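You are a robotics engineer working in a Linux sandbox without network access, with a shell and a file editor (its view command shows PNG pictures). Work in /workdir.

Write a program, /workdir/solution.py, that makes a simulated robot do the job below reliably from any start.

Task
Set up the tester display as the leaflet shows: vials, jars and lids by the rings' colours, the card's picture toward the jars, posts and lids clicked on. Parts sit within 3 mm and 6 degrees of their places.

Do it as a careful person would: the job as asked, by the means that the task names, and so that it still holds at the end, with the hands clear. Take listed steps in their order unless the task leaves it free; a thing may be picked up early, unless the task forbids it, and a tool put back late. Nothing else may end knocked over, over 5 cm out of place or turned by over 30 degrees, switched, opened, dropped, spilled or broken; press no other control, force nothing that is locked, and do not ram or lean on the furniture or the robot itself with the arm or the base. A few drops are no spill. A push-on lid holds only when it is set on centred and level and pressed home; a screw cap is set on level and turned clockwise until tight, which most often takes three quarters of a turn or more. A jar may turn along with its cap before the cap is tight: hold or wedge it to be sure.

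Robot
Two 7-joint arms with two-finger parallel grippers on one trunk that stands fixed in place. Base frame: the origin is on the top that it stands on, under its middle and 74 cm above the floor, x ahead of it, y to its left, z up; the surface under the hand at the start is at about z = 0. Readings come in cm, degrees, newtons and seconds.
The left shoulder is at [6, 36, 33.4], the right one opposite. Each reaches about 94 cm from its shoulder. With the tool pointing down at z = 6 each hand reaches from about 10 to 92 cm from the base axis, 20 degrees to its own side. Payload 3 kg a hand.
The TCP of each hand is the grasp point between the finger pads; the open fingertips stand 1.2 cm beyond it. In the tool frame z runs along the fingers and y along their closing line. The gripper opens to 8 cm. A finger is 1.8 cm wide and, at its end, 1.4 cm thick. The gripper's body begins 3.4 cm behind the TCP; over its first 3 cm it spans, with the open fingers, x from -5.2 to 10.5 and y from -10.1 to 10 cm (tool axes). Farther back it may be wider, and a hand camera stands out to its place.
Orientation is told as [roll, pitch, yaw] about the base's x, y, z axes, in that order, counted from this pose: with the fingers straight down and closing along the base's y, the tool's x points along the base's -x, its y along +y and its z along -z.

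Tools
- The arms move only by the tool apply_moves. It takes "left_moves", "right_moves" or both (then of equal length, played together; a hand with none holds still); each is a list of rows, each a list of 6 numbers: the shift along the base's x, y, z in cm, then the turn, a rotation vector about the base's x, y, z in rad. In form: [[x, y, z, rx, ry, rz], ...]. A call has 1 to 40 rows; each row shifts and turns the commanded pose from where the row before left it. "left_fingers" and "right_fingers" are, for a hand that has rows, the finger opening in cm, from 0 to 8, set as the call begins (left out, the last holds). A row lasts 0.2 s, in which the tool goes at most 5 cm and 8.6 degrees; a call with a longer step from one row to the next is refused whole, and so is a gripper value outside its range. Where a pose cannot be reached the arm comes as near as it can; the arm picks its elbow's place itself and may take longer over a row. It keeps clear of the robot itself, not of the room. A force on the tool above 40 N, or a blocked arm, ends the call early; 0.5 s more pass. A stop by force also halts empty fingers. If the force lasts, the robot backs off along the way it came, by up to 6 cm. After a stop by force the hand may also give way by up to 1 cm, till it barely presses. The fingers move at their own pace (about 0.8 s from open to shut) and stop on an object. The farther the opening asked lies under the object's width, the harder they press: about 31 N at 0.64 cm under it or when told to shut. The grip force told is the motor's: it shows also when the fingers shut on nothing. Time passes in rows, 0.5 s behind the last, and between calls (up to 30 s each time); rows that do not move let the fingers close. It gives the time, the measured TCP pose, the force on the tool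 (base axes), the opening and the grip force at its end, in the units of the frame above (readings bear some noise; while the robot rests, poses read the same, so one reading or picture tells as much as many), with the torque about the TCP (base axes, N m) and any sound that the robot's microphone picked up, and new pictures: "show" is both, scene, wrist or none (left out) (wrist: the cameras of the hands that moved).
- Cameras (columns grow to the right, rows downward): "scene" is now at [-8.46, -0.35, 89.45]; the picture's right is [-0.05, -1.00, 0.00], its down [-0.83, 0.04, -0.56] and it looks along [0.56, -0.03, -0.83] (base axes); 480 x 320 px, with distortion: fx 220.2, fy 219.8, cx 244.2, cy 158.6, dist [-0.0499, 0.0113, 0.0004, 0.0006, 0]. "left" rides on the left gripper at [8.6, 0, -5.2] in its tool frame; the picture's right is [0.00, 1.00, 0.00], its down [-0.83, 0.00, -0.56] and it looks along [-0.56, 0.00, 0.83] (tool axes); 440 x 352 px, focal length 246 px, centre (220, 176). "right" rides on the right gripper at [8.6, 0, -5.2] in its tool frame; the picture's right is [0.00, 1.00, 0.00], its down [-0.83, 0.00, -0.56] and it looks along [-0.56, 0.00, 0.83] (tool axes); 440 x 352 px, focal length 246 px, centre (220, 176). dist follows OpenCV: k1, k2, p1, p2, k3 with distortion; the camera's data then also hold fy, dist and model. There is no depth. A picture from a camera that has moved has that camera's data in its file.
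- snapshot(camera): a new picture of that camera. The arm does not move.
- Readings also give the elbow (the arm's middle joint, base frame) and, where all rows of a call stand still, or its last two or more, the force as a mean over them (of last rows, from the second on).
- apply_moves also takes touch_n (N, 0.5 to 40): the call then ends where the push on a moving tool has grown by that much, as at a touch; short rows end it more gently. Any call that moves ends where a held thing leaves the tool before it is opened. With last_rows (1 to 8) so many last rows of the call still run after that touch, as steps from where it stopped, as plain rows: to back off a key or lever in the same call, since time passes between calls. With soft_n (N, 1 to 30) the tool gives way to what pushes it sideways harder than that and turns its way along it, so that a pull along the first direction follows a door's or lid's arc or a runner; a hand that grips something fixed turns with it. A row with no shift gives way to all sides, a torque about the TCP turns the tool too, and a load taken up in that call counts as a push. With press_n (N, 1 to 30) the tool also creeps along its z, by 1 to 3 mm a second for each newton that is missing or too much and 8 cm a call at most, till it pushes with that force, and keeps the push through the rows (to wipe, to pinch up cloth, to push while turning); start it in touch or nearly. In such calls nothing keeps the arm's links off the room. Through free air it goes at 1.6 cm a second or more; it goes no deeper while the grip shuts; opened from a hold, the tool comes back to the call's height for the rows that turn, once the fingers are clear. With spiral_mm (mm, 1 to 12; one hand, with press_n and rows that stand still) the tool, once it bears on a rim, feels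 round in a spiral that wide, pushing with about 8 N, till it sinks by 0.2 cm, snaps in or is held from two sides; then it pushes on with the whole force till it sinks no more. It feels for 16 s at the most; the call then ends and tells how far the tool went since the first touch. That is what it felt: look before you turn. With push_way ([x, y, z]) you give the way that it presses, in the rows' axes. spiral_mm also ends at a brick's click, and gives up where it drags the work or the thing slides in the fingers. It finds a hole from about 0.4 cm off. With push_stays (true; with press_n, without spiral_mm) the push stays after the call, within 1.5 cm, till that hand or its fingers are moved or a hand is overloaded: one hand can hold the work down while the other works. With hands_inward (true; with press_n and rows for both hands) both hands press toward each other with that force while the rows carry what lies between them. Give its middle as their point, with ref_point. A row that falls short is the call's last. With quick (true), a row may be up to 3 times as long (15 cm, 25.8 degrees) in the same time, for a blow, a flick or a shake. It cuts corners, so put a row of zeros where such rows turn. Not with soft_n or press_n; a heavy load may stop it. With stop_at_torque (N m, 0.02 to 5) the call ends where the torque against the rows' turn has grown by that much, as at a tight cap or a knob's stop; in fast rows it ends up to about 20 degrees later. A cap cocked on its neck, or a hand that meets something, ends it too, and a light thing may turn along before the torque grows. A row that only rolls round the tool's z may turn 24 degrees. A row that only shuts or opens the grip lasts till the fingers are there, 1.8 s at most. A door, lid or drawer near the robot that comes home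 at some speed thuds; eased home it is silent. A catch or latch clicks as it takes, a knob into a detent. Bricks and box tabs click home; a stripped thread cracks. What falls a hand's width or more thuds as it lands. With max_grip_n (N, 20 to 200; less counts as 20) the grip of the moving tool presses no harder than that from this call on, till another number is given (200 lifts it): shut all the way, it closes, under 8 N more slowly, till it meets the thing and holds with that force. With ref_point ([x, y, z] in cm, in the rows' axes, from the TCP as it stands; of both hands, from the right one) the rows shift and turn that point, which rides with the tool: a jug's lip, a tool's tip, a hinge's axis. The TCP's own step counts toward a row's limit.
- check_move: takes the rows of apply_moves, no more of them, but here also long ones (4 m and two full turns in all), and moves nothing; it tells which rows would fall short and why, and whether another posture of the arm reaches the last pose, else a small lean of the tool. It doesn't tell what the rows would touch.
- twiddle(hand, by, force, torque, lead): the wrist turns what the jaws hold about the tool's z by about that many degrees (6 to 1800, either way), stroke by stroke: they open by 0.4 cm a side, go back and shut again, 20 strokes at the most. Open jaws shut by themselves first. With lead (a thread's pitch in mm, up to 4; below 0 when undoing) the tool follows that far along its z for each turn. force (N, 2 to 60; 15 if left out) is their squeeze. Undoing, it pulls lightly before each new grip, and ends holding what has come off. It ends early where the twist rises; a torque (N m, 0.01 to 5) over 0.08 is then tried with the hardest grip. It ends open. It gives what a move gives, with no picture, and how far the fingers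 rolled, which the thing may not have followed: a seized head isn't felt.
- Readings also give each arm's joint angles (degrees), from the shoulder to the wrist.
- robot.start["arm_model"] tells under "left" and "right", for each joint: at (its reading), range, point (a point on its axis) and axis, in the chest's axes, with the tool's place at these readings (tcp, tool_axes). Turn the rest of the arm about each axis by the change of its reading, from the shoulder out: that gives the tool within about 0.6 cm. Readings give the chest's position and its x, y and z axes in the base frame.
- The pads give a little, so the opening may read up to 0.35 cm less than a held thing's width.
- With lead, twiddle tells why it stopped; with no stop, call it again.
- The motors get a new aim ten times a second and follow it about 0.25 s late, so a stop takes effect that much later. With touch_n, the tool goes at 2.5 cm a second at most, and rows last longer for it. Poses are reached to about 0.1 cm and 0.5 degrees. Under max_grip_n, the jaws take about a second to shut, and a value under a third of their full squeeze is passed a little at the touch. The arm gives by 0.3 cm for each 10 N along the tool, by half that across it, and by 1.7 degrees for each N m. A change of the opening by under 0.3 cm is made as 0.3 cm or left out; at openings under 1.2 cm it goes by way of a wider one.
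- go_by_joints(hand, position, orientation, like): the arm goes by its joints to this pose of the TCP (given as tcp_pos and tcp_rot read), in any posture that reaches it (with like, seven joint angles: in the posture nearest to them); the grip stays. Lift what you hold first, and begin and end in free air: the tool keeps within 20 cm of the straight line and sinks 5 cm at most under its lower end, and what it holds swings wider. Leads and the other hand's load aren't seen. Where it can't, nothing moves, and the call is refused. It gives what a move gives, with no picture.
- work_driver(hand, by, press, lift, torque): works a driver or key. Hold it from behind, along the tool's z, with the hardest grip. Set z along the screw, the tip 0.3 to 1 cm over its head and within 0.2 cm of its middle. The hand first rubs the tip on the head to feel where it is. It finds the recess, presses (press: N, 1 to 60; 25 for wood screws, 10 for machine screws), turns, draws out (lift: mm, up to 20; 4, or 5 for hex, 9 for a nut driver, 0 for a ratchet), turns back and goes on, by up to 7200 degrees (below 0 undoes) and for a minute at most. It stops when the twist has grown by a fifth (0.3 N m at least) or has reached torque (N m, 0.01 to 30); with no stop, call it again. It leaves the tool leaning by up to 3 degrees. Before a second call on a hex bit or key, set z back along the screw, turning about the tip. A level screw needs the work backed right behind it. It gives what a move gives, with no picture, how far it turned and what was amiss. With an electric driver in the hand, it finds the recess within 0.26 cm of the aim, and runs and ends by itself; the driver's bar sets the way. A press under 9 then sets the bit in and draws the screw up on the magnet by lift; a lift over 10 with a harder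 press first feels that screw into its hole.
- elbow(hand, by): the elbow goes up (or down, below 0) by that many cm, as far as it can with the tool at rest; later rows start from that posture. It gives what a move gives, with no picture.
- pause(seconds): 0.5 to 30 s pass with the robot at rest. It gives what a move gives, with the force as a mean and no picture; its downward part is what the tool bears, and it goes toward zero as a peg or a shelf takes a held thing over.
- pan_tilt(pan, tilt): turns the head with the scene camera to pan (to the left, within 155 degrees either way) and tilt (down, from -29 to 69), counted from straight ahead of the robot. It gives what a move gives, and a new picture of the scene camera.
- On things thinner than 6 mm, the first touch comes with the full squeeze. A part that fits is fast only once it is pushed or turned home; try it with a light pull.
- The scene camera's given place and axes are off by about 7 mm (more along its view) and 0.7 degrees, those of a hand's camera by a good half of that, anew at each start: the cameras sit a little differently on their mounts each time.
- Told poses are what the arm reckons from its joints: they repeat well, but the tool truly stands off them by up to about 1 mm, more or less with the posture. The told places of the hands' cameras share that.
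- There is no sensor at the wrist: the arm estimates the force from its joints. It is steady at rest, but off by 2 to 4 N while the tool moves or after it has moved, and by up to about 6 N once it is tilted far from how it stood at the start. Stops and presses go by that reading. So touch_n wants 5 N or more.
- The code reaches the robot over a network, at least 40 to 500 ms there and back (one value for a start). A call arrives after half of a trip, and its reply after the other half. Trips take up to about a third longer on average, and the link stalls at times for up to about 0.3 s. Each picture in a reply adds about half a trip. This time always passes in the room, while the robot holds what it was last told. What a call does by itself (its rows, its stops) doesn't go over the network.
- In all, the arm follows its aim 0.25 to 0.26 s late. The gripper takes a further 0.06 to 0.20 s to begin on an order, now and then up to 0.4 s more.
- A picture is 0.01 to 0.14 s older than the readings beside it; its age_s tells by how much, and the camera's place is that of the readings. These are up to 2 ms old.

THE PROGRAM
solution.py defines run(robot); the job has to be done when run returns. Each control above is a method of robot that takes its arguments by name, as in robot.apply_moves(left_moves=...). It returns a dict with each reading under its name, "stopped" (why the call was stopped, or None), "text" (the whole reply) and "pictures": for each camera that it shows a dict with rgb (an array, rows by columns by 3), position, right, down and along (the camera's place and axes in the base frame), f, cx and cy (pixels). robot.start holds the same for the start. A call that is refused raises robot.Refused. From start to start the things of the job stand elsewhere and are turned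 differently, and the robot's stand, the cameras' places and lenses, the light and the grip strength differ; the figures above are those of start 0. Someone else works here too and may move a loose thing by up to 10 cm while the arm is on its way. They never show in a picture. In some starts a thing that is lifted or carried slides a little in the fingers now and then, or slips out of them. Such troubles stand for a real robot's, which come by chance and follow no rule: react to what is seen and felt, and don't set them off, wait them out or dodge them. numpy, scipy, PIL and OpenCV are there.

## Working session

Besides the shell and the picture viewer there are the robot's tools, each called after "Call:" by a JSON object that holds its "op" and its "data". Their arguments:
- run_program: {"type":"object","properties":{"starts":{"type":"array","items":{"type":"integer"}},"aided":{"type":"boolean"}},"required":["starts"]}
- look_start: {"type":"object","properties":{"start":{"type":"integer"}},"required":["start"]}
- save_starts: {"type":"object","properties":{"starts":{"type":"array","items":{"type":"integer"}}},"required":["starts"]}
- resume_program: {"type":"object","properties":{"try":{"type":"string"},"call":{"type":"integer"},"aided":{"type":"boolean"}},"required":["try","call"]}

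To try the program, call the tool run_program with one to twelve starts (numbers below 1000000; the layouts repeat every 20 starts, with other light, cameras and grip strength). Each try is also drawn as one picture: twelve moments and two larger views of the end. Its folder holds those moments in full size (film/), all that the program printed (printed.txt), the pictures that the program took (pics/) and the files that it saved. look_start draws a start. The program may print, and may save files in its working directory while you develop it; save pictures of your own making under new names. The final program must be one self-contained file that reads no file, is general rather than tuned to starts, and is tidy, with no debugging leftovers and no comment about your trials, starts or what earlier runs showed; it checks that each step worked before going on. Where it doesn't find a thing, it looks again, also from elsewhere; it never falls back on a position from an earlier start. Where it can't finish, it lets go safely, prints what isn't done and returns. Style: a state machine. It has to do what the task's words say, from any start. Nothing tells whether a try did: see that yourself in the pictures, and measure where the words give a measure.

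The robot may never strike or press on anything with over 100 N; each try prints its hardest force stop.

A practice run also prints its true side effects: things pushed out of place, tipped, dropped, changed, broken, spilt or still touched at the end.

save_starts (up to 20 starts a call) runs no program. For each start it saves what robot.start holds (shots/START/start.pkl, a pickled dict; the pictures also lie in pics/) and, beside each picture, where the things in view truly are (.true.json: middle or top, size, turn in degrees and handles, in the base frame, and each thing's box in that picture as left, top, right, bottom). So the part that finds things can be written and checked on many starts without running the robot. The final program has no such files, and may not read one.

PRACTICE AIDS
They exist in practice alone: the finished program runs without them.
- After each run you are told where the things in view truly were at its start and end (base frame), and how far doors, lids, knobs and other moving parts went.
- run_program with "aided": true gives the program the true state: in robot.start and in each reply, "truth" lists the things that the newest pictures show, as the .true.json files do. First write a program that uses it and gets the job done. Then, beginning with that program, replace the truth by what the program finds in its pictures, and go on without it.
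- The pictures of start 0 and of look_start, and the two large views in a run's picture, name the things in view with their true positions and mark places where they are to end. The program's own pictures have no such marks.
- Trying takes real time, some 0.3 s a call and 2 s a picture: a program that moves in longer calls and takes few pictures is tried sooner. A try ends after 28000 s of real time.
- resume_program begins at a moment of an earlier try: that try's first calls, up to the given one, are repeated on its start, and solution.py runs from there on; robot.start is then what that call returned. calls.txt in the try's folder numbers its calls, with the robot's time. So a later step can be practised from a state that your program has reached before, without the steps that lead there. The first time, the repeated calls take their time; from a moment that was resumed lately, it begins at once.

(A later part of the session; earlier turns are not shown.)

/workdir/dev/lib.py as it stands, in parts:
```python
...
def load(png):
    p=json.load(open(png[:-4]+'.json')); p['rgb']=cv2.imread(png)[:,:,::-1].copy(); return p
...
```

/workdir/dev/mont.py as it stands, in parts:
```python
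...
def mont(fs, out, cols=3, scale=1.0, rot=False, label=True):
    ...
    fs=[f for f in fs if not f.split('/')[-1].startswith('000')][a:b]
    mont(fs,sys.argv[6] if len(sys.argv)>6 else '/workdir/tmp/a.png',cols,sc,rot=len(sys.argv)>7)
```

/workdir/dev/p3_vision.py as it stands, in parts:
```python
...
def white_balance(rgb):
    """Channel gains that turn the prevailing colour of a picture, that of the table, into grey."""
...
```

Call:
{"op": "run_program", "data": {"starts": [100,101,102,103,104,105,106,107,108,109,110,111]}}

```text
start 100: the program ran to its end; ended at 833 s after 481 calls; force stops 1, the hardest at 40 N; side effects: none; picture: runs/048_start100/film.png
truly, at the start (base frame, cm): display plinth middle [55.2, -2.2, 1.3], turned -70.0 degrees; display riser middle [48.0, -27.7, 2.6], turned 134.0 degrees; header card middle [36.2, -32.5, 4.8], turned 90.0 degrees; pink serum vial middle [67.5, -27.8, 3.2], turned 174.0 degrees; pink cream jar middle [68.4, 22.5, 1.6], turned -172.0 degrees; teal serum vial middle [58.1, -44.6, 3.8], turned -179.0 degrees; teal cream jar middle [61.7, 28.4, 2.2], turned -111.0 degrees; orange serum vial middle [67.3, -22.3, 1.1], turned 96.0 degrees; orange cream jar middle [52.0, 20.5, 2.2], turned 90.0 degrees; purple serum vial middle [66.9, -34.3, 3.2], turned -44.0 degrees; purple cream jar middle [52.0, 27.7, 2.2], turned 90.0 degrees; card post middle [41.0, 35.5, 4.6], turned 90.0 degrees; card post middle [52.0, 35.5, 4.6], turned 90.0 degrees; pink jar lid middle [38.0, 27.7, 1.3], turned 90.0 degrees; teal jar lid middle [38.0, 20.5, 1.3], turned 90.0 degrees; orange jar lid middle [45.0, 27.7, 1.3], turned 90.0 degrees
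truly, at the end (base frame, cm): display plinth middle [55.2, -2.2, 1.3], turned -70.0 degrees; display riser middle [56.6, -1.7, 3.4], turned 110.0 degrees; header card middle [45.0, -24.0, 0.8], turned 126.0 degrees; pink serum vial middle [67.5, -27.8, 3.2], turned 174.0 degrees; pink cream jar middle [68.4, 22.5, 1.6], turned -172.0 degrees; teal serum vial middle [58.1, -44.6, 3.8], turned -179.0 degrees; teal cream jar middle [61.7, 28.4, 2.2], turned -111.0 degrees; orange serum vial middle [67.3, -22.3, 1.1], turned 96.0 degrees; orange cream jar middle [52.0, 20.5, 2.2], turned 90.0 degrees; purple serum vial middle [66.9, -34.3, 3.2], turned -44.0 degrees; purple cream jar middle [52.0, 27.7, 2.2], turned 90.0 degrees; card post middle [64.3, -6.3, 5.4], turned 110.0 degrees; card post middle [59.5, 6.8, 5.4], turned 110.0 degrees; pink jar lid middle [38.0, 27.7, 1.3], turned 90.0 degrees; teal jar lid middle [38.0, 20.5, 1.3], turned 90.0 degrees; orange jar lid middle [45.0, 27.7, 1.3], turned 90.0 degrees
post: set
post: set
verify (riser): it does not sit in its place
riser: set
carry (card): the left hand was stopped: stopped in row 7 (left hand): the held thing left the tool; the commanded pose is now the measured one
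size_up (card): it is not where it was
size_up (card): it is not where it was
size_up (card): it is not where it was
size_up (card): it is not where it was
size_up (card): it is not where it was
size_up (card): it is not where it was
size_up (card): it is not where it was
size_up (card): it is not where it was
size_up (card): it is not where it was
Not done: card, pink vial, teal vial, orange vial, purple vial, pink jar, teal jar, orange jar, purple jar, pink lid, teal lid, orange lid, purple lid

start 101: the program ran to its end; ended at 869 s after 451 calls; force stops 0; side effects: none; picture: runs/048_start101/film.png
truly, at the start (base frame, cm): display plinth middle [53.6, -4.3, 1.3], turned 157.0 degrees; display riser middle [47.6, -29.9, 2.6], turned 122.0 degrees; header card middle [36.2, -32.5, 4.8], turned 90.0 degrees; pink serum vial middle [58.0, -29.7, 3.8], turned 90.0 degrees; pink cream jar middle [59.0, 20.5, 2.2], turned 90.0 degrees; teal serum vial middle [66.0, -40.9, 3.2], turned -92.0 degrees; teal cream jar middle [67.0, 18.6, 1.6], turned 165.0 degrees; orange serum vial middle [66.5, -23.7, 3.2], turned 60.0 degrees; orange cream jar middle [52.0, 20.5, 2.2], turned 90.0 degrees; purple serum vial middle [67.0, -35.9, 3.2], turned 108.0 degrees; purple cream jar middle [52.0, 27.7, 2.2], turned 90.0 degrees; card post middle [41.0, 35.5, 4.6], turned 90.0 degrees; card post middle [52.0, 35.5, 4.6], turned 90.0 degrees; pink jar lid middle [38.0, 27.7, 1.3], turned 90.0 degrees; teal jar lid middle [38.0, 20.5, 1.3], turned 90.0 degrees; orange jar lid middle [44.0, 25.9, 1.3], turned -104.0 degrees
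truly, at the end (base frame, cm): display plinth middle [53.7, -4.3, 1.3], turned 157.0 degrees; display riser middle [53.2, -5.5, 3.4], turned 157.0 degrees; header card middle [50.8, -10.8, 11.8], turned 157.0 degrees; pink serum vial middle [61.2, -8.9, 7.4], turned 105.0 degrees; pink cream jar middle [63.9, -2.7, 3.0], turned 75.0 degrees; teal serum vial middle [55.8, -6.6, 7.4], turned -47.0 degrees; teal cream jar middle [58.4, -0.4, 3.0], turned 170.0 degrees; orange serum vial middle [50.5, -4.3, 7.4], turned 104.0 degrees; orange cream jar middle [53.1, 1.9, 3.0], turned 89.0 degrees; purple serum vial middle [45.2, -2.1, 7.4], turned -113.0 degrees; purple cream jar middle [47.8, 4.1, 3.0], turned 61.0 degrees; card post middle [44.4, -8.1, 5.4], turned 157.0 degrees; card post middle [57.3, -13.6, 5.4], turned 157.0 degrees; pink jar lid middle [63.9, -2.7, 4.5], turned 89.0 degrees; teal jar lid middle [58.4, -0.4, 4.5], turned 75.0 degrees; orange jar lid middle [53.1, 1.9, 4.5], turned -119.0 degrees
post: set
post: set
riser: set
card: set
pink vial: set
purple vial: set
orange vial: set
teal vial: set
purple jar: set
orange jar: set
pink jar: set
teal jar: set
purple lid: set
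teal lid: set
pink lid: set
orange lid: set
The display is set up.

start 102: the program ran to its end; ended at 866 s after 481 calls; force stops 0; side effects: none; picture: runs/048_start102/film.png
truly, at the start (base frame, cm): display plinth middle [51.3, 3.3, 1.3], turned -107.0 degrees; display riser middle [46.5, -27.5, 2.6], turned 90.0 degrees; header card middle [36.2, -27.5, 4.8], turned 90.0 degrees; pink serum vial middle [59.1, -27.3, 3.8], turned 7.0 degrees; pink cream jar middle [67.6, 32.8, 1.6], turned 168.0 degrees; teal serum vial middle [66.7, -33.4, 1.1], turned -91.0 degrees; teal cream jar middle [59.0, 32.7, 2.2], turned 90.0 degrees; orange serum vial middle [67.6, -17.1, 3.2], turned 137.0 degrees; orange cream jar middle [52.0, 25.5, 2.2], turned 90.0 degrees; purple serum vial middle [65.4, -26.3, 3.2], turned 68.0 degrees; purple cream jar middle [52.0, 32.7, 2.2], turned 90.0 degrees; card post middle [41.0, 40.5, 4.6], turned 90.0 degrees; card post middle [52.0, 40.5, 4.6], turned 90.0 degrees; pink jar lid middle [38.0, 32.7, 1.3], turned 90.0 degrees; teal jar lid middle [38.0, 25.5, 1.3], turned 90.0 degrees; orange jar lid middle [45.0, 32.7, 1.3], turned 90.0 degrees
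truly, at the end (base frame, cm): display plinth middle [51.3, 3.3, 1.3], turned -107.0 degrees; display riser middle [52.7, 2.9, 3.4], turned 73.0 degrees; header card middle [58.2, 1.3, 11.8], turned -107.0 degrees; pink serum vial middle [55.2, 11.2, 7.4], turned 31.0 degrees; pink cream jar middle [48.6, 13.2, 3.0], turned 138.0 degrees; teal serum vial middle [53.5, 5.7, 7.4], turned -166.0 degrees; teal cream jar middle [46.9, 7.6, 3.0], turned 69.0 degrees; orange serum vial middle [51.8, 0.2, 7.4], turned 151.0 degrees; orange cream jar middle [45.3, 2.0, 3.0], turned 59.0 degrees; purple serum vial middle [50.1, -5.3, 7.4], turned 99.0 degrees; purple cream jar middle [43.5, -3.5, 3.0], turned 80.0 degrees; card post middle [56.1, -5.5, 5.4], turned 73.0 degrees; card post middle [60.2, 7.9, 5.4], turned 73.0 degrees; pink jar lid middle [48.6, 13.2, 4.5], turned 75.0 degrees; teal jar lid middle [46.9, 7.6, 4.5], turned 29.0 degrees; orange jar lid middle [45.3, 2.0, 4.5], turned 75.0 degrees
post: set
post: set
riser: set
card: set
carry (teal vial): the right hand was stopped: stopped in row 1 (right hand): the held thing left the tool; the commanded pose is now the measured one
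teal vial: set
pink vial: set
purple vial: set
orange vial: set
orange jar: set
purple jar: set
pink jar: set
teal jar: set
insert (purple lid): it stands on the rim of its seat
purple lid: set
pink lid: set
orange lid: set
teal lid: set
The display is set up.

start 103: the program ran to its end; ended at 862 s after 466 calls; force stops 0; side effects: none; picture: runs/048_start103/film.png
truly, at the start (base frame, cm): display plinth middle [54.0, -6.2, 1.3], turned 177.0 degrees; display riser middle [49.1, -42.2, 2.6], turned 21.0 degrees; header card middle [35.8, -35.0, 4.8], turned 89.0 degrees; pink serum vial middle [65.7, -32.9, 3.2], turned 168.0 degrees; pink cream jar middle [58.8, 13.0, 2.2], turned 125.0 degrees; teal serum vial middle [67.4, -48.5, 3.2], turned 119.0 degrees; teal cream jar middle [67.2, 25.3, 1.6], turned -176.0 degrees; orange serum vial middle [54.2, -29.6, 3.8], turned 10.0 degrees; orange cream jar middle [51.4, 13.3, 2.2], turned -147.0 degrees; purple serum vial middle [66.1, -42.4, 3.2], turned -77.0 degrees; purple cream jar middle [52.0, 22.7, 2.2], turned 90.0 degrees; card post middle [41.0, 30.5, 4.6], turned 90.0 degrees; card post middle [52.0, 30.5, 4.6], turned 90.0 degrees; pink jar lid middle [38.0, 22.7, 1.3], turned 90.0 degrees; teal jar lid middle [38.0, 15.5, 1.3], turned 90.0 degrees; orange jar lid middle [45.0, 22.7, 1.3], turned 90.0 degrees
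truly, at the end (base frame, cm): display plinth middle [54.0, -6.2, 1.3], turned 177.0 degrees; display riser middle [54.0, -7.5, 3.4], turned -3.0 degrees; header card middle [53.7, -13.3, 11.8], turned 177.0 degrees; pink serum vial middle [62.8, -8.0, 7.4], turned -147.0 degrees; pink cream jar middle [63.0, -1.1, 3.0], turned 109.0 degrees; teal serum vial middle [56.9, -7.7, 7.4], turned 164.0 degrees; teal cream jar middle [57.2, -0.8, 3.0], turned 160.0 degrees; orange serum vial middle [51.1, -7.3, 7.4], turned -5.0 degrees; orange cream jar middle [51.4, -0.6, 3.0], turned -148.0 degrees; purple serum vial middle [45.3, -7.0, 7.4], turned -62.0 degrees; purple cream jar middle [45.6, -0.2, 3.0], turned 69.0 degrees; card post middle [60.6, -13.6, 5.4], turned -3.0 degrees; card post middle [46.7, -12.9, 5.4], turned 177.0 degrees; pink jar lid middle [63.0, -1.1, 4.5], turned 82.0 degrees; teal jar lid middle [57.2, -0.8, 4.5], turned 149.0 degrees; orange jar lid middle [51.4, -0.6, 4.5], turned 75.0 degrees
post: set
post: set
riser: set
card: set
orange vial: set
purple vial: set
pink vial: set
teal vial: set
purple jar: set
orange jar: set
pink jar: set
teal jar: set
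purple lid: set
teal lid: set
carry (pink lid): the right hand was stopped: stopped in row 5 (right hand): the held thing left the tool; the commanded pose is now the measured one
pink lid: set
orange lid: set
The display is set up.

start 104: the program ran to its end; ended at 1014 s after 435 calls; force stops 0; side effects: none; picture: runs/048_start104/film.png
truly, at the start (base frame, cm): display plinth middle [54.3, -6.2, 1.3], turned 170.0 degrees; display riser middle [48.9, -32.8, 2.6], turned -99.0 degrees; header card middle [35.8, -38.0, 4.8], turned 92.0 degrees; pink serum vial middle [67.3, -27.6, 3.2], turned 4.0 degrees; pink cream jar middle [67.6, 11.1, 1.6], turned -6.0 degrees; teal serum vial middle [54.3, -48.0, 3.8], turned 68.0 degrees; teal cream jar middle [64.5, 21.8, 1.9], turned -22.0 degrees; orange serum vial middle [58.3, -28.5, 3.8], turned -167.0 degrees; orange cream jar middle [52.0, 15.5, 2.2], turned 90.0 degrees; purple serum vial middle [66.6, -43.5, 1.1], turned -90.0 degrees; purple cream jar middle [52.0, 22.7, 2.2], turned 90.0 degrees; card post middle [41.0, 30.5, 4.6], turned 90.0 degrees; card post middle [52.0, 30.5, 4.6], turned 90.0 degrees; pink jar lid middle [38.0, 22.7, 1.3], turned 90.0 degrees; teal jar lid middle [38.8, 14.6, 1.3], turned 178.0 degrees; orange jar lid middle [45.0, 22.7, 1.3], turned 90.0 degrees
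truly, at the end (base frame, cm): display plinth middle [54.3, -6.2, 1.3], turned 170.0 degrees; display riser middle [54.1, -7.6, 3.4], turned 170.0 degrees; header card middle [53.0, -13.2, 11.8], turned 170.0 degrees; pink serum vial middle [62.8, -9.1, 7.4], turned 34.0 degrees; pink cream jar middle [67.6, 11.1, 1.6], turned -6.0 degrees; teal serum vial middle [57.0, -8.1, 7.4], turned 112.0 degrees; teal cream jar middle [58.1, -1.2, 3.0], turned -97.0 degrees; orange serum vial middle [51.3, -7.0, 7.4], turned 148.0 degrees; orange cream jar middle [52.5, -0.3, 3.0], turned 70.0 degrees; purple serum vial middle [45.6, -6.0, 7.4], turned -79.0 degrees; purple cream jar middle [63.9, -2.3, 3.0], turned 60.0 degrees; card post middle [46.2, -12.0, 5.4], turned 170.0 degrees; card post middle [60.0, -14.4, 5.4], turned -10.0 degrees; pink jar lid middle [38.0, 22.7, 1.3], turned 90.0 degrees; teal jar lid middle [38.8, 14.6, 1.3], turned 178.0 degrees; orange jar lid middle [45.0, 22.7, 1.3], turned 90.0 degrees
post: set
post: set
riser: set
card: set
purple vial: set
pink vial: set
orange vial: set
teal vial: set
pink jar: set
grasp (orange jar): the left hand was stopped: stopped in row 4 (left hand): the held thing left the tool; the commanded pose is now the measured one
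orange jar: set
teal jar: set
Not done: purple jar, pink lid, teal lid, orange lid, purple lid

start 105: the program ran to its end; ended at 815 s after 450 calls; force stops 0; side effects: none; picture: runs/048_start105/film.png
truly, at the start (base frame, cm): display plinth middle [49.4, 10.5, 1.3], turned 176.0 degrees; display riser middle [65.4, -15.6, 2.4], turned -100.0 degrees; header card middle [36.2, -22.5, 4.8], turned 90.0 degrees; pink serum vial middle [53.6, -21.1, 3.8], turned 64.0 degrees; pink cream jar middle [67.1, 35.5, 1.6], turned 4.0 degrees; teal serum vial middle [52.7, -30.4, 3.8], turned 130.0 degrees; teal cream jar middle [60.8, 38.6, 2.2], turned 43.0 degrees; orange serum vial middle [54.1, -14.2, 3.8], turned 113.0 degrees; orange cream jar middle [52.0, 30.5, 2.2], turned 90.0 degrees; purple serum vial middle [58.0, -25.3, 3.8], turned 90.0 degrees; purple cream jar middle [52.0, 37.7, 2.2], turned 90.0 degrees; card post middle [41.0, 45.5, 4.6], turned 90.0 degrees; card post middle [52.0, 45.5, 4.6], turned 90.0 degrees; pink jar lid middle [38.0, 37.7, 1.3], turned 90.0 degrees; teal jar lid middle [38.0, 30.5, 1.3], turned 90.0 degrees; orange jar lid middle [45.0, 37.7, 1.3], turned 90.0 degrees
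truly, at the end (base frame, cm): display plinth middle [49.4, 10.4, 1.3], turned 176.0 degrees; display riser middle [49.4, 9.1, 3.4], turned 176.0 degrees; header card middle [48.8, 3.3, 11.8], turned 176.0 degrees; pink serum vial middle [58.1, 8.5, 7.4], turned 154.0 degrees; pink cream jar middle [58.4, 15.3, 3.0], turned -10.0 degrees; teal serum vial middle [52.3, 9.0, 7.4], turned 115.0 degrees; teal cream jar middle [52.6, 15.8, 3.0], turned 14.0 degrees; orange serum vial middle [46.5, 9.4, 7.4], turned 128.0 degrees; orange cream jar middle [46.8, 16.1, 3.0], turned 74.0 degrees; purple serum vial middle [40.7, 9.8, 7.4], turned 90.0 degrees; purple cream jar middle [41.1, 16.6, 3.0], turned 62.0 degrees; card post middle [55.9, 2.9, 5.4], turned 176.0 degrees; card post middle [41.9, 3.9, 5.4], turned 176.0 degrees; pink jar lid middle [58.4, 15.3, 4.5], turned 120.0 degrees; teal jar lid middle [52.6, 15.8, 4.5], turned 92.0 degrees; orange jar lid middle [46.8, 16.1, 4.5], turned 104.0 degrees
post: set
post: set
riser: set
card: set
pink vial: set
orange vial: set
purple vial: set
teal vial: set
teal jar: set
orange jar: set
pink jar: set
purple jar: set
orange lid: set
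purple lid: set
teal lid: set
pink lid: set
The display is set up.

start 106: the program ran to its end; ended at 873 s after 447 calls; force stops 0; side effects: none; picture: runs/048_start106/film.png
truly, at the start (base frame, cm): display plinth middle [55.5, 8.9, 1.3], turned 166.0 degrees; display riser middle [46.5, -22.5, 2.6], turned 90.0 degrees; header card middle [36.2, -22.5, 4.8], turned 90.0 degrees; pink serum vial middle [54.1, -20.8, 3.8], turned -142.0 degrees; pink cream jar middle [58.8, 30.9, 2.2], turned -173.0 degrees; teal serum vial middle [62.1, -27.1, 3.8], turned 103.0 degrees; teal cream jar middle [68.4, 35.5, 1.6], turned 37.0 degrees; orange serum vial middle [54.4, -12.6, 3.8], turned -8.0 degrees; orange cream jar middle [52.7, 31.2, 2.2], turned 93.0 degrees; purple serum vial middle [58.0, -25.3, 3.8], turned 90.0 degrees; purple cream jar middle [52.4, 38.4, 2.2], turned 93.0 degrees; card post middle [40.9, 45.6, 4.6], turned 93.0 degrees; card post middle [51.9, 46.2, 4.6], turned 93.0 degrees; pink jar lid middle [38.4, 37.6, 1.3], turned 93.0 degrees; teal jar lid middle [38.8, 30.4, 1.3], turned 93.0 degrees; orange jar lid middle [45.4, 38.0, 1.3], turned 93.0 degrees
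truly, at the end (base frame, cm): display plinth middle [55.5, 8.9, 1.3], turned 166.0 degrees; display riser middle [55.2, 7.6, 3.4], turned -14.0 degrees; header card middle [53.7, 2.1, 11.8], turned 166.0 degrees; pink serum vial middle [63.7, 5.5, 7.4], turned -98.0 degrees; pink cream jar middle [65.2, 12.1, 3.0], turned 139.0 degrees; teal serum vial middle [58.1, 6.9, 7.4], turned 147.0 degrees; teal cream jar middle [59.6, 13.4, 3.0], turned 22.0 degrees; orange serum vial middle [52.4, 8.3, 7.4], turned 21.0 degrees; orange cream jar middle [54.0, 14.9, 3.0], turned 85.0 degrees; purple serum vial middle [46.8, 9.8, 7.4], turned 45.0 degrees; purple cream jar middle [48.5, 16.3, 3.0], turned 64.0 degrees; card post middle [47.0, 3.7, 5.4], turned 166.0 degrees; card post middle [60.5, 0.3, 5.4], turned 166.0 degrees; pink jar lid middle [65.2, 12.1, 4.5], turned 139.0 degrees; teal jar lid middle [59.6, 13.4, 4.5], turned 79.0 degrees; orange jar lid middle [54.0, 14.9, 4.5], turned 108.0 degrees
post: set
post: set
riser: set
card: set
orange vial: set
pink vial: set
purple vial: set
teal vial: set
purple jar: set
pink jar: set
teal jar: set
orange jar: set
orange lid: set
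purple lid: set
teal lid: set
pink lid: set
The display is set up.

start 107: the program ran to its end; ended at 957 s after 459 calls; force stops 0; side effects: none; picture: runs/048_start107/film.png
truly, at the start (base frame, cm): display plinth middle [52.7, 0.0, 1.3], turned -167.0 degrees; display riser middle [42.6, -34.5, 2.6], turned -84.0 degrees; header card middle [36.2, -32.5, 4.8], turned 90.0 degrees; pink serum vial middle [53.8, -28.5, 3.8], turned 37.0 degrees; pink cream jar middle [68.5, 16.4, 1.6], turned 53.0 degrees; teal serum vial middle [67.5, -35.6, 3.2], turned 11.0 degrees; teal cream jar middle [59.0, 27.7, 2.2], turned 90.0 degrees; orange serum vial middle [58.5, -26.4, 3.8], turned -74.0 degrees; orange cream jar middle [52.0, 20.5, 2.2], turned 90.0 degrees; purple serum vial middle [54.5, -34.7, 3.8], turned -103.0 degrees; purple cream jar middle [50.0, 28.2, 2.2], turned 39.0 degrees; card post middle [41.0, 35.5, 4.6], turned 90.0 degrees; card post middle [52.0, 35.5, 4.6], turned 90.0 degrees; pink jar lid middle [38.0, 27.7, 1.3], turned 90.0 degrees; teal jar lid middle [38.0, 20.5, 1.3], turned 90.0 degrees; orange jar lid middle [43.7, 27.8, 1.3], turned -13.0 degrees
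truly, at the end (base frame, cm): display plinth middle [52.7, 0.0, 1.3], turned -167.0 degrees; display riser middle [53.0, -1.3, 3.4], turned -167.0 degrees; header card middle [54.3, -6.9, 11.8], turned -167.0 degrees; pink serum vial middle [61.5, 0.6, 7.4], turned -23.0 degrees; pink cream jar middle [59.9, 7.5, 3.0], turned 38.0 degrees; teal serum vial middle [55.8, -0.7, 7.4], turned 32.0 degrees; teal cream jar middle [54.2, 6.0, 3.0], turned 60.0 degrees; orange serum vial middle [50.2, -1.9, 7.4], turned -89.0 degrees; orange cream jar middle [48.5, 4.7, 3.0], turned 81.0 degrees; purple serum vial middle [44.5, -3.2, 7.4], turned -68.0 degrees; purple cream jar middle [42.9, 3.4, 3.0], turned 23.0 degrees; card post middle [47.5, -8.5, 5.4], turned 13.0 degrees; card post middle [61.2, -5.3, 5.4], turned 13.0 degrees; pink jar lid middle [59.9, 7.5, 4.5], turned 90.0 degrees; teal jar lid middle [54.2, 6.0, 4.5], turned 179.0 degrees; orange jar lid middle [48.5, 4.7, 4.5], turned 16.0 degrees
post: set
post: set
riser: set
card: set
purple vial: set
pink vial: set
orange vial: set
teal vial: set
orange jar: set
pink jar: set
teal jar: set
purple jar: set
purple lid: set
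teal lid: set
pink lid: set
orange lid: set
The display is set up.

start 108: the program ran to its end; ended at 905 s after 469 calls; force stops 0; side effects: none; picture: runs/048_start108/film.png
truly, at the start (base frame, cm): display plinth middle [45.0, -1.8, 1.3], turned 88.0 degrees; display riser middle [43.5, -27.1, 2.6], turned 76.0 degrees; header card middle [36.2, -32.5, 4.8], turned 90.0 degrees; pink serum vial middle [66.8, -30.1, 1.1], turned -88.0 degrees; pink cream jar middle [59.9, 21.3, 2.2], turned -148.0 degrees; teal serum vial middle [58.0, -44.5, 3.8], turned 60.0 degrees; teal cream jar middle [61.1, 28.3, 2.2], turned 89.0 degrees; orange serum vial middle [66.8, -24.9, 3.2], turned -35.0 degrees; orange cream jar middle [51.4, 19.8, 2.2], turned 90.0 degrees; purple serum vial middle [66.9, -35.0, 3.2], turned 129.0 degrees; purple cream jar middle [55.6, 27.0, 2.2], turned 90.0 degrees; card post middle [40.4, 34.8, 4.6], turned 90.0 degrees; card post middle [51.4, 34.8, 4.6], turned 90.0 degrees; pink jar lid middle [38.6, 25.1, 1.3], turned -159.0 degrees; teal jar lid middle [37.9, 18.3, 1.3], turned -116.0 degrees; orange jar lid middle [44.4, 27.0, 1.3], turned 90.0 degrees
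truly, at the end (base frame, cm): display plinth middle [45.0, -1.7, 1.3], turned 88.0 degrees; display riser middle [43.6, -1.6, 3.4], turned 88.0 degrees; header card middle [37.9, -1.5, 11.8], turned 88.0 degrees; pink serum vial middle [43.3, -10.3, 7.4], turned 104.0 degrees; pink cream jar middle [50.1, -10.5, 3.0], turned 169.0 degrees; teal serum vial middle [43.6, -4.5, 7.4], turned 104.0 degrees; teal cream jar middle [50.3, -4.8, 3.0], turned 62.0 degrees; orange serum vial middle [43.8, 1.3, 7.4], turned -6.0 degrees; orange cream jar middle [50.5, 1.0, 3.0], turned 77.0 degrees; purple serum vial middle [44.0, 7.0, 7.4], turned 174.0 degrees; purple cream jar middle [50.7, 6.7, 3.0], turned 59.0 degrees; card post middle [38.1, 5.6, 5.4], turned 88.0 degrees; card post middle [37.6, -8.4, 5.4], turned 88.0 degrees; pink jar lid middle [50.1, -10.5, 4.5], turned 157.0 degrees; teal jar lid middle [50.3, -4.8, 4.5], turned 169.0 degrees; orange jar lid middle [50.5, 1.0, 4.5], turned 61.0 degrees
post: set
post: set
approach (riser): it is not where it was
riser: set
card: set
pink vial: set
orange vial: set
purple vial: set
teal vial: set
orange jar: set
pink jar: set
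purple jar: set
teal jar: set
purple lid: set
pink lid: set
orange lid: set
teal lid: set
The display is set up.

start 109: the program ran to its end; ended at 1125 s after 553 calls; force stops 0; side effects: none; picture: runs/048_start109/film.png
truly, at the start (base frame, cm): display plinth middle [51.3, 8.3, 1.3], turned 87.0 degrees; display riser middle [44.5, -22.5, 2.6], turned -71.0 degrees; header card middle [36.2, -22.5, 4.8], turned 90.0 degrees; pink serum vial middle [57.0, -19.3, 3.8], turned -134.0 degrees; pink cream jar middle [64.1, 26.1, 1.9], turned -37.0 degrees; teal serum vial middle [59.1, -39.0, 1.1], turned 3.0 degrees; teal cream jar middle [59.0, 37.7, 2.2], turned 90.0 degrees; orange serum vial middle [61.8, -14.9, 3.8], turned -94.0 degrees; orange cream jar middle [53.1, 26.9, 2.2], turned 50.0 degrees; purple serum vial middle [65.5, -26.2, 3.2], turned 147.0 degrees; purple cream jar middle [52.0, 37.7, 2.2], turned 90.0 degrees; card post middle [41.0, 45.5, 4.6], turned 90.0 degrees; card post middle [52.0, 45.5, 4.6], turned 90.0 degrees; pink jar lid middle [38.0, 37.7, 1.3], turned 90.0 degrees; teal jar lid middle [38.0, 30.5, 1.3], turned 90.0 degrees; orange jar lid middle [45.1, 35.6, 1.3], turned -13.0 degrees
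truly, at the end (base frame, cm): display plinth middle [51.4, 8.3, 1.3], turned 87.0 degrees; display riser middle [50.0, 8.4, 3.4], turned -93.0 degrees; header card middle [44.3, 8.7, 11.8], turned 87.0 degrees; pink serum vial middle [49.6, -0.3, 7.4], turned -105.0 degrees; pink cream jar middle [56.4, -0.6, 3.0], turned -36.0 degrees; teal serum vial middle [49.8, 5.6, 7.4], turned -143.0 degrees; teal cream jar middle [56.7, 5.2, 3.0], turned 13.0 degrees; orange serum vial middle [50.2, 11.3, 7.4], turned -64.0 degrees; orange cream jar middle [57.0, 10.9, 3.0], turned -141.0 degrees; purple serum vial middle [50.5, 17.2, 7.4], turned -175.0 degrees; purple cream jar middle [57.2, 16.7, 3.0], turned 60.0 degrees; card post middle [43.9, 1.7, 5.4], turned 87.0 degrees; card post middle [44.6, 15.7, 5.4], turned 87.0 degrees; pink jar lid middle [56.4, -0.6, 4.5], turned 62.0 degrees; teal jar lid middle [56.7, 5.2, 4.5], turned 0.0 degrees; orange jar lid middle [57.0, 10.9, 4.5], turned -42.0 degrees
post: set
post: set
riser: set
card: set
insert (teal vial): it stands on the rim of its seat
teal vial: set
pink vial: set
orange vial: set
purple vial: set
purple jar: set
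approach (teal jar): it is not where it was
pink jar: set
carry (orange jar): the left hand was stopped: stopped in row 4 (left hand): the held thing left the tool; the commanded pose is now the measured one
teal jar: set
orange jar: set
orange lid: set
purple lid: set
teal lid: set
pink lid: set
The display is set up.

start 110: the program ran to its end; ended at 900 s after 503 calls; force stops 0; side effects: none; picture: runs/048_start110/film.png
truly, at the start (base frame, cm): display plinth middle [56.3, -2.3, 1.3], turned -85.0 degrees; display riser middle [46.0, -31.7, 2.6], turned 88.0 degrees; header card middle [35.7, -31.5, 4.8], turned 88.0 degrees; pink serum vial middle [67.3, -27.6, 3.2], turned -117.0 degrees; pink cream jar middle [61.0, 18.0, 2.2], turned 57.0 degrees; teal serum vial middle [52.7, -38.1, 3.8], turned -3.0 degrees; teal cream jar middle [67.7, 22.7, 1.6], turned -143.0 degrees; orange serum vial middle [61.2, -24.3, 3.8], turned 119.0 degrees; orange cream jar middle [52.0, 20.5, 2.2], turned 90.0 degrees; purple serum vial middle [66.0, -36.7, 3.2], turned 115.0 degrees; purple cream jar middle [54.1, 26.6, 2.2], turned 178.0 degrees; card post middle [41.0, 35.5, 4.6], turned 90.0 degrees; card post middle [52.0, 35.5, 4.6], turned 90.0 degrees; pink jar lid middle [38.0, 27.7, 1.3], turned 90.0 degrees; teal jar lid middle [38.0, 20.5, 1.3], turned 90.0 degrees; orange jar lid middle [45.0, 27.7, 1.3], turned 90.0 degrees
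truly, at the end (base frame, cm): display plinth middle [56.2, -2.3, 1.3], turned -85.0 degrees; display riser middle [57.6, -2.2, 3.4], turned 94.0 degrees; header card middle [63.3, -1.7, 11.8], turned -85.0 degrees; pink serum vial middle [56.9, 6.5, 7.4], turned -89.0 degrees; pink cream jar middle [50.0, 5.9, 3.0], turned 79.0 degrees; teal serum vial middle [57.3, 0.7, 7.4], turned 41.0 degrees; teal cream jar middle [50.5, 0.1, 3.0], turned -169.0 degrees; orange serum vial middle [57.8, -5.0, 7.4], turned 134.0 degrees; orange cream jar middle [51.0, -5.7, 3.0], turned 71.0 degrees; purple serum vial middle [58.2, -10.8, 7.4], turned 115.0 degrees; purple cream jar middle [51.4, -11.4, 3.0], turned 162.0 degrees; card post middle [63.9, -8.6, 5.4], turned 95.0 degrees; card post middle [62.7, 5.3, 5.4], turned 95.0 degrees; pink jar lid middle [50.0, 5.9, 4.5], turned 59.0 degrees; teal jar lid middle [50.5, 0.1, 4.5], turned 43.0 degrees; orange jar lid middle [51.0, -5.7, 4.5], turned 31.0 degrees
post: set
post: set
verify (riser): it does not sit in its place
riser: set
card: set
teal vial: set
purple vial: set
pink vial: set
orange vial: set
purple jar: set
teal jar: set
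orange jar: set
pink jar: set
purple lid: set
teal lid: set
pink lid: set
orange lid: set
The display is set up.

start 111: the program ran to its end; ended at 1264 s after 652 calls; force stops 0; side effects: none; picture: runs/048_start111/film.png
truly, at the start (base frame, cm): display plinth middle [52.1, -6.9, 1.3], turned 151.0 degrees; display riser middle [42.4, -34.0, 2.6], turned -85.0 degrees; header card middle [36.2, -37.5, 4.8], turned 90.0 degrees; pink serum vial middle [55.1, -33.4, 3.8], turned 84.0 degrees; pink cream jar middle [64.9, 20.2, 1.6], turned -37.0 degrees; teal serum vial middle [60.1, -49.4, 3.8], turned -54.0 degrees; teal cream jar middle [59.0, 22.7, 2.2], turned 90.0 degrees; orange serum vial middle [57.2, -27.2, 3.8], turned -109.0 degrees; orange cream jar middle [52.0, 15.5, 2.2], turned 90.0 degrees; purple serum vial middle [65.7, -38.5, 3.2], turned 116.0 degrees; purple cream jar middle [52.8, 24.5, 2.2], turned -142.0 degrees; card post middle [41.0, 30.5, 4.6], turned 90.0 degrees; card post middle [52.0, 30.5, 4.6], turned 90.0 degrees; pink jar lid middle [38.0, 22.7, 1.3], turned 90.0 degrees; teal jar lid middle [38.0, 15.5, 1.3], turned 90.0 degrees; orange jar lid middle [45.0, 22.7, 1.3], turned 90.0 degrees
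truly, at the end (base frame, cm): display plinth middle [52.1, -6.9, 1.3], turned 151.0 degrees; display riser middle [51.4, -8.0, 3.4], turned -29.0 degrees; header card middle [48.7, -13.1, 11.8], turned 151.0 degrees; pink serum vial middle [59.0, -12.2, 7.4], turned 143.0 degrees; pink cream jar middle [62.4, -6.4, 3.0], turned -54.0 degrees; teal serum vial middle [53.8, -9.5, 7.4], turned 10.0 degrees; teal cream jar middle [57.3, -3.6, 3.0], turned -180.0 degrees; orange serum vial middle [48.9, -6.6, 7.4], turned -120.0 degrees; orange cream jar middle [52.2, -0.7, 3.0], turned 90.0 degrees; purple serum vial middle [43.8, -3.8, 7.4], turned 162.0 degrees; purple cream jar middle [47.1, 2.2, 3.0], turned -82.0 degrees; card post middle [42.5, -9.6, 5.4], turned -29.0 degrees; card post middle [54.7, -16.5, 5.4], turned 151.0 degrees; pink jar lid middle [62.4, -6.4, 4.5], turned 73.0 degrees; teal jar lid middle [57.3, -3.6, 4.5], turned 90.0 degrees; orange jar lid middle [52.2, -0.7, 4.5], turned 105.0 degrees
carry (post): the left hand was stopped: stopped in row 6 (left hand): the held thing left the tool; the commanded pose is now the measured one
post: set
carry (post): the left hand was stopped: stopped in row 14 (left hand): the held thing left the tool; the commanded pose is now the measured one
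approach (post): no grip is free and in reach
find_stopover (post): no grip is free and in reach
post: set
riser: set
card: set
pink vial: set
purple vial: set
carry (orange vial): the right hand was stopped: stopped in row 4 (right hand): the held thing left the tool; the commanded pose is now the measured one
grasp (orange vial): the fingers met something on the way down
orange vial: set
teal vial: set
orange jar: set
pink jar: set
purple jar: set
teal jar: set
purple lid: set
orange lid: set
pink lid: set
teal lid: set
The display is set up.
```

```bash
cd /workdir; ls runs/048_start104 runs/048_start104/pics | head -120 | tr '\n' ' '
```

```text
runs/048_start104: calls.txt film film.png pics printed.txt solution.py  runs/048_start104/pics: 000_left.json 000_left.png 000_right.json 000_right.png 000_scene.json 000_scene.png 006_scene.json 006_scene.png 010_left.json 010_left.png 015_left.json 015_left.png 020_left.json 020_left.png 025_left.json 025_left.png 032_right.json 032_right.png 037_right.json 037_right.png 042_right.json 042_right.png 047_right.json 047_right.png 051_scene.json 051_scene.png 054_left.json 054_left.png 061_right.json 061_right.png 066_right.json 066_right.png 073_left.json 073_left.png 079_right.json 079_right.png 084_right.json 084_right.png 088_right.json 088_right.png 094_left.json 094_left.png 099_left.json 099_left.png 105_right.json 105_right.png 111_left.json 111_left.png 113_left.json 113_left.png 120_left.json 120_left.png 123_left.json 123_left.png 125_left.json 125_left.png 136_left.json 136_left.png 142_right.json 142_right.png 144_right.json 144_right.png 151_right.json 151_right.png 153_right.json 153_right.png 165_right.json 165_right.png 169_right.json 169_right.png 174_right.json 174_right.png 176_right.json 176_right.png 183_right.json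 183_right.png 186_right.json 186_right.png 190_right.json 190_right.png 192_right.json 192_right.png 199_right.json 199_right.png 203_right.json 203_right.png 209_left.json 209_left.png 211_left.json 211_left.png 217_left.json 217_left.png 220_left.json 220_left.png 229_left.json 229_left.png 235_right.json 235_right.png 237_right.json 237_right.png 244_right.json 244_right.png 246_right.json 246_right.png 248_right.json 248_right.png 254_right.json 254_right.png 259_right.json 259_right.png 261_right.json 
```

View /workdir/runs/048_start104/film.png

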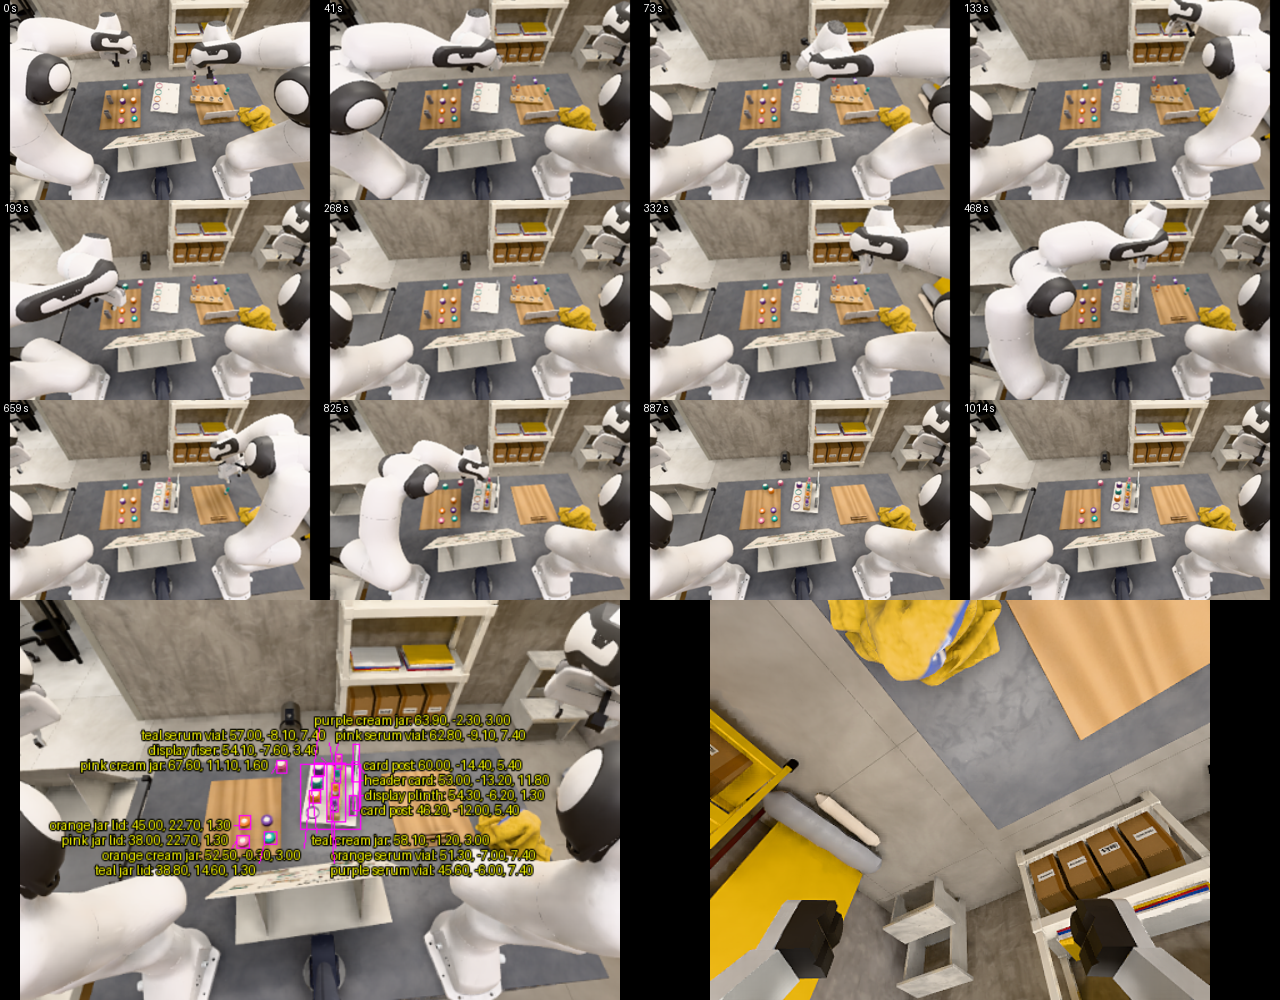

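```bash
cd /workdir/dev && ls ../runs/048_start104/pics/*.png | xargs -n1 basename | tr '\n' ' '; python3 - <<'E'
from lib import *
d='/workdir/runs/048_start104/pics/'
G={}
for cam,ns in (('left',(10,15,20,25)),('right',(32,37,42,47))):
    G[cam]=white_balance(np.hstack([load(f'{d}{n:03d}_{cam}.png')['rgb'] for n in ns])); print(cam,G[cam])
ims=[]
for n,cam in ((54,'left'),(61,'right'),(66,'right'),(73,'left'),(79,'right'),(84,'right')):
    p=load(f'{d}{n:03d}_{cam}.png'); im=p['rgb'][:,:,::-1].copy(); cv2.putText(im,f'{n} {cam}',(4,16),0,0.5,(0,0,255),1); ims.append(im)
mont(ims,'/workdir/tmp/a.png',3)
E
```

```text
000_left.png 000_right.png 000_scene.png 006_scene.png 010_left.png 015_left.png 020_left.png 025_left.png 032_right.png 037_right.png 042_right.png 047_right.png 051_scene.png 054_left.png 061_right.png 066_right.png 073_left.png 079_right.png 084_right.png 088_right.png 094_left.png 099_left.png 105_right.png 111_left.png 113_left.png 120_left.png 123_left.png 125_left.png 136_left.png 142_right.png 144_right.png 151_right.png 153_right.png 165_right.png 169_right.png 174_right.png 176_right.png 183_right.png 186_right.png 190_right.png 192_right.png 199_right.png 203_right.png 209_left.png 211_left.png 217_left.png 220_left.png 229_left.png 235_right.png 237_right.png 244_right.png 246_right.png 248_right.png 254_right.png 259_right.png 261_right.png 268_right.png 270_right.png 272_right.png 278_right.png 284_left.png 286_left.png 292_left.png 295_left.png 297_left.png 303_left.png 309_right.png 311_right.png 317_right.png 319_right.png 321_right.png 328_right.png 331_scene.png 334_left.png 339_right.png 343_right.png 347_right.png 352_right.png 356_right.png 361_left.png 366_right.png 370_right.png 376_left.png 380_left.png 382_left.png 388_left.png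 390_left.png 393_left.png 399_left.png 403_left.png 405_left.png 409_left.png 419_left.png 422_scene.png 425_left.png 430_right.png 434_right.png 439_left.png 444_left.png 447_left.png 453_left.png 455_left.png 461_left.png 465_left.png 467_left.png 474_left.png 476_left.png 482_left.png left [1.01 1.02 1.  ]
right [1.   1.03 1.02]
```

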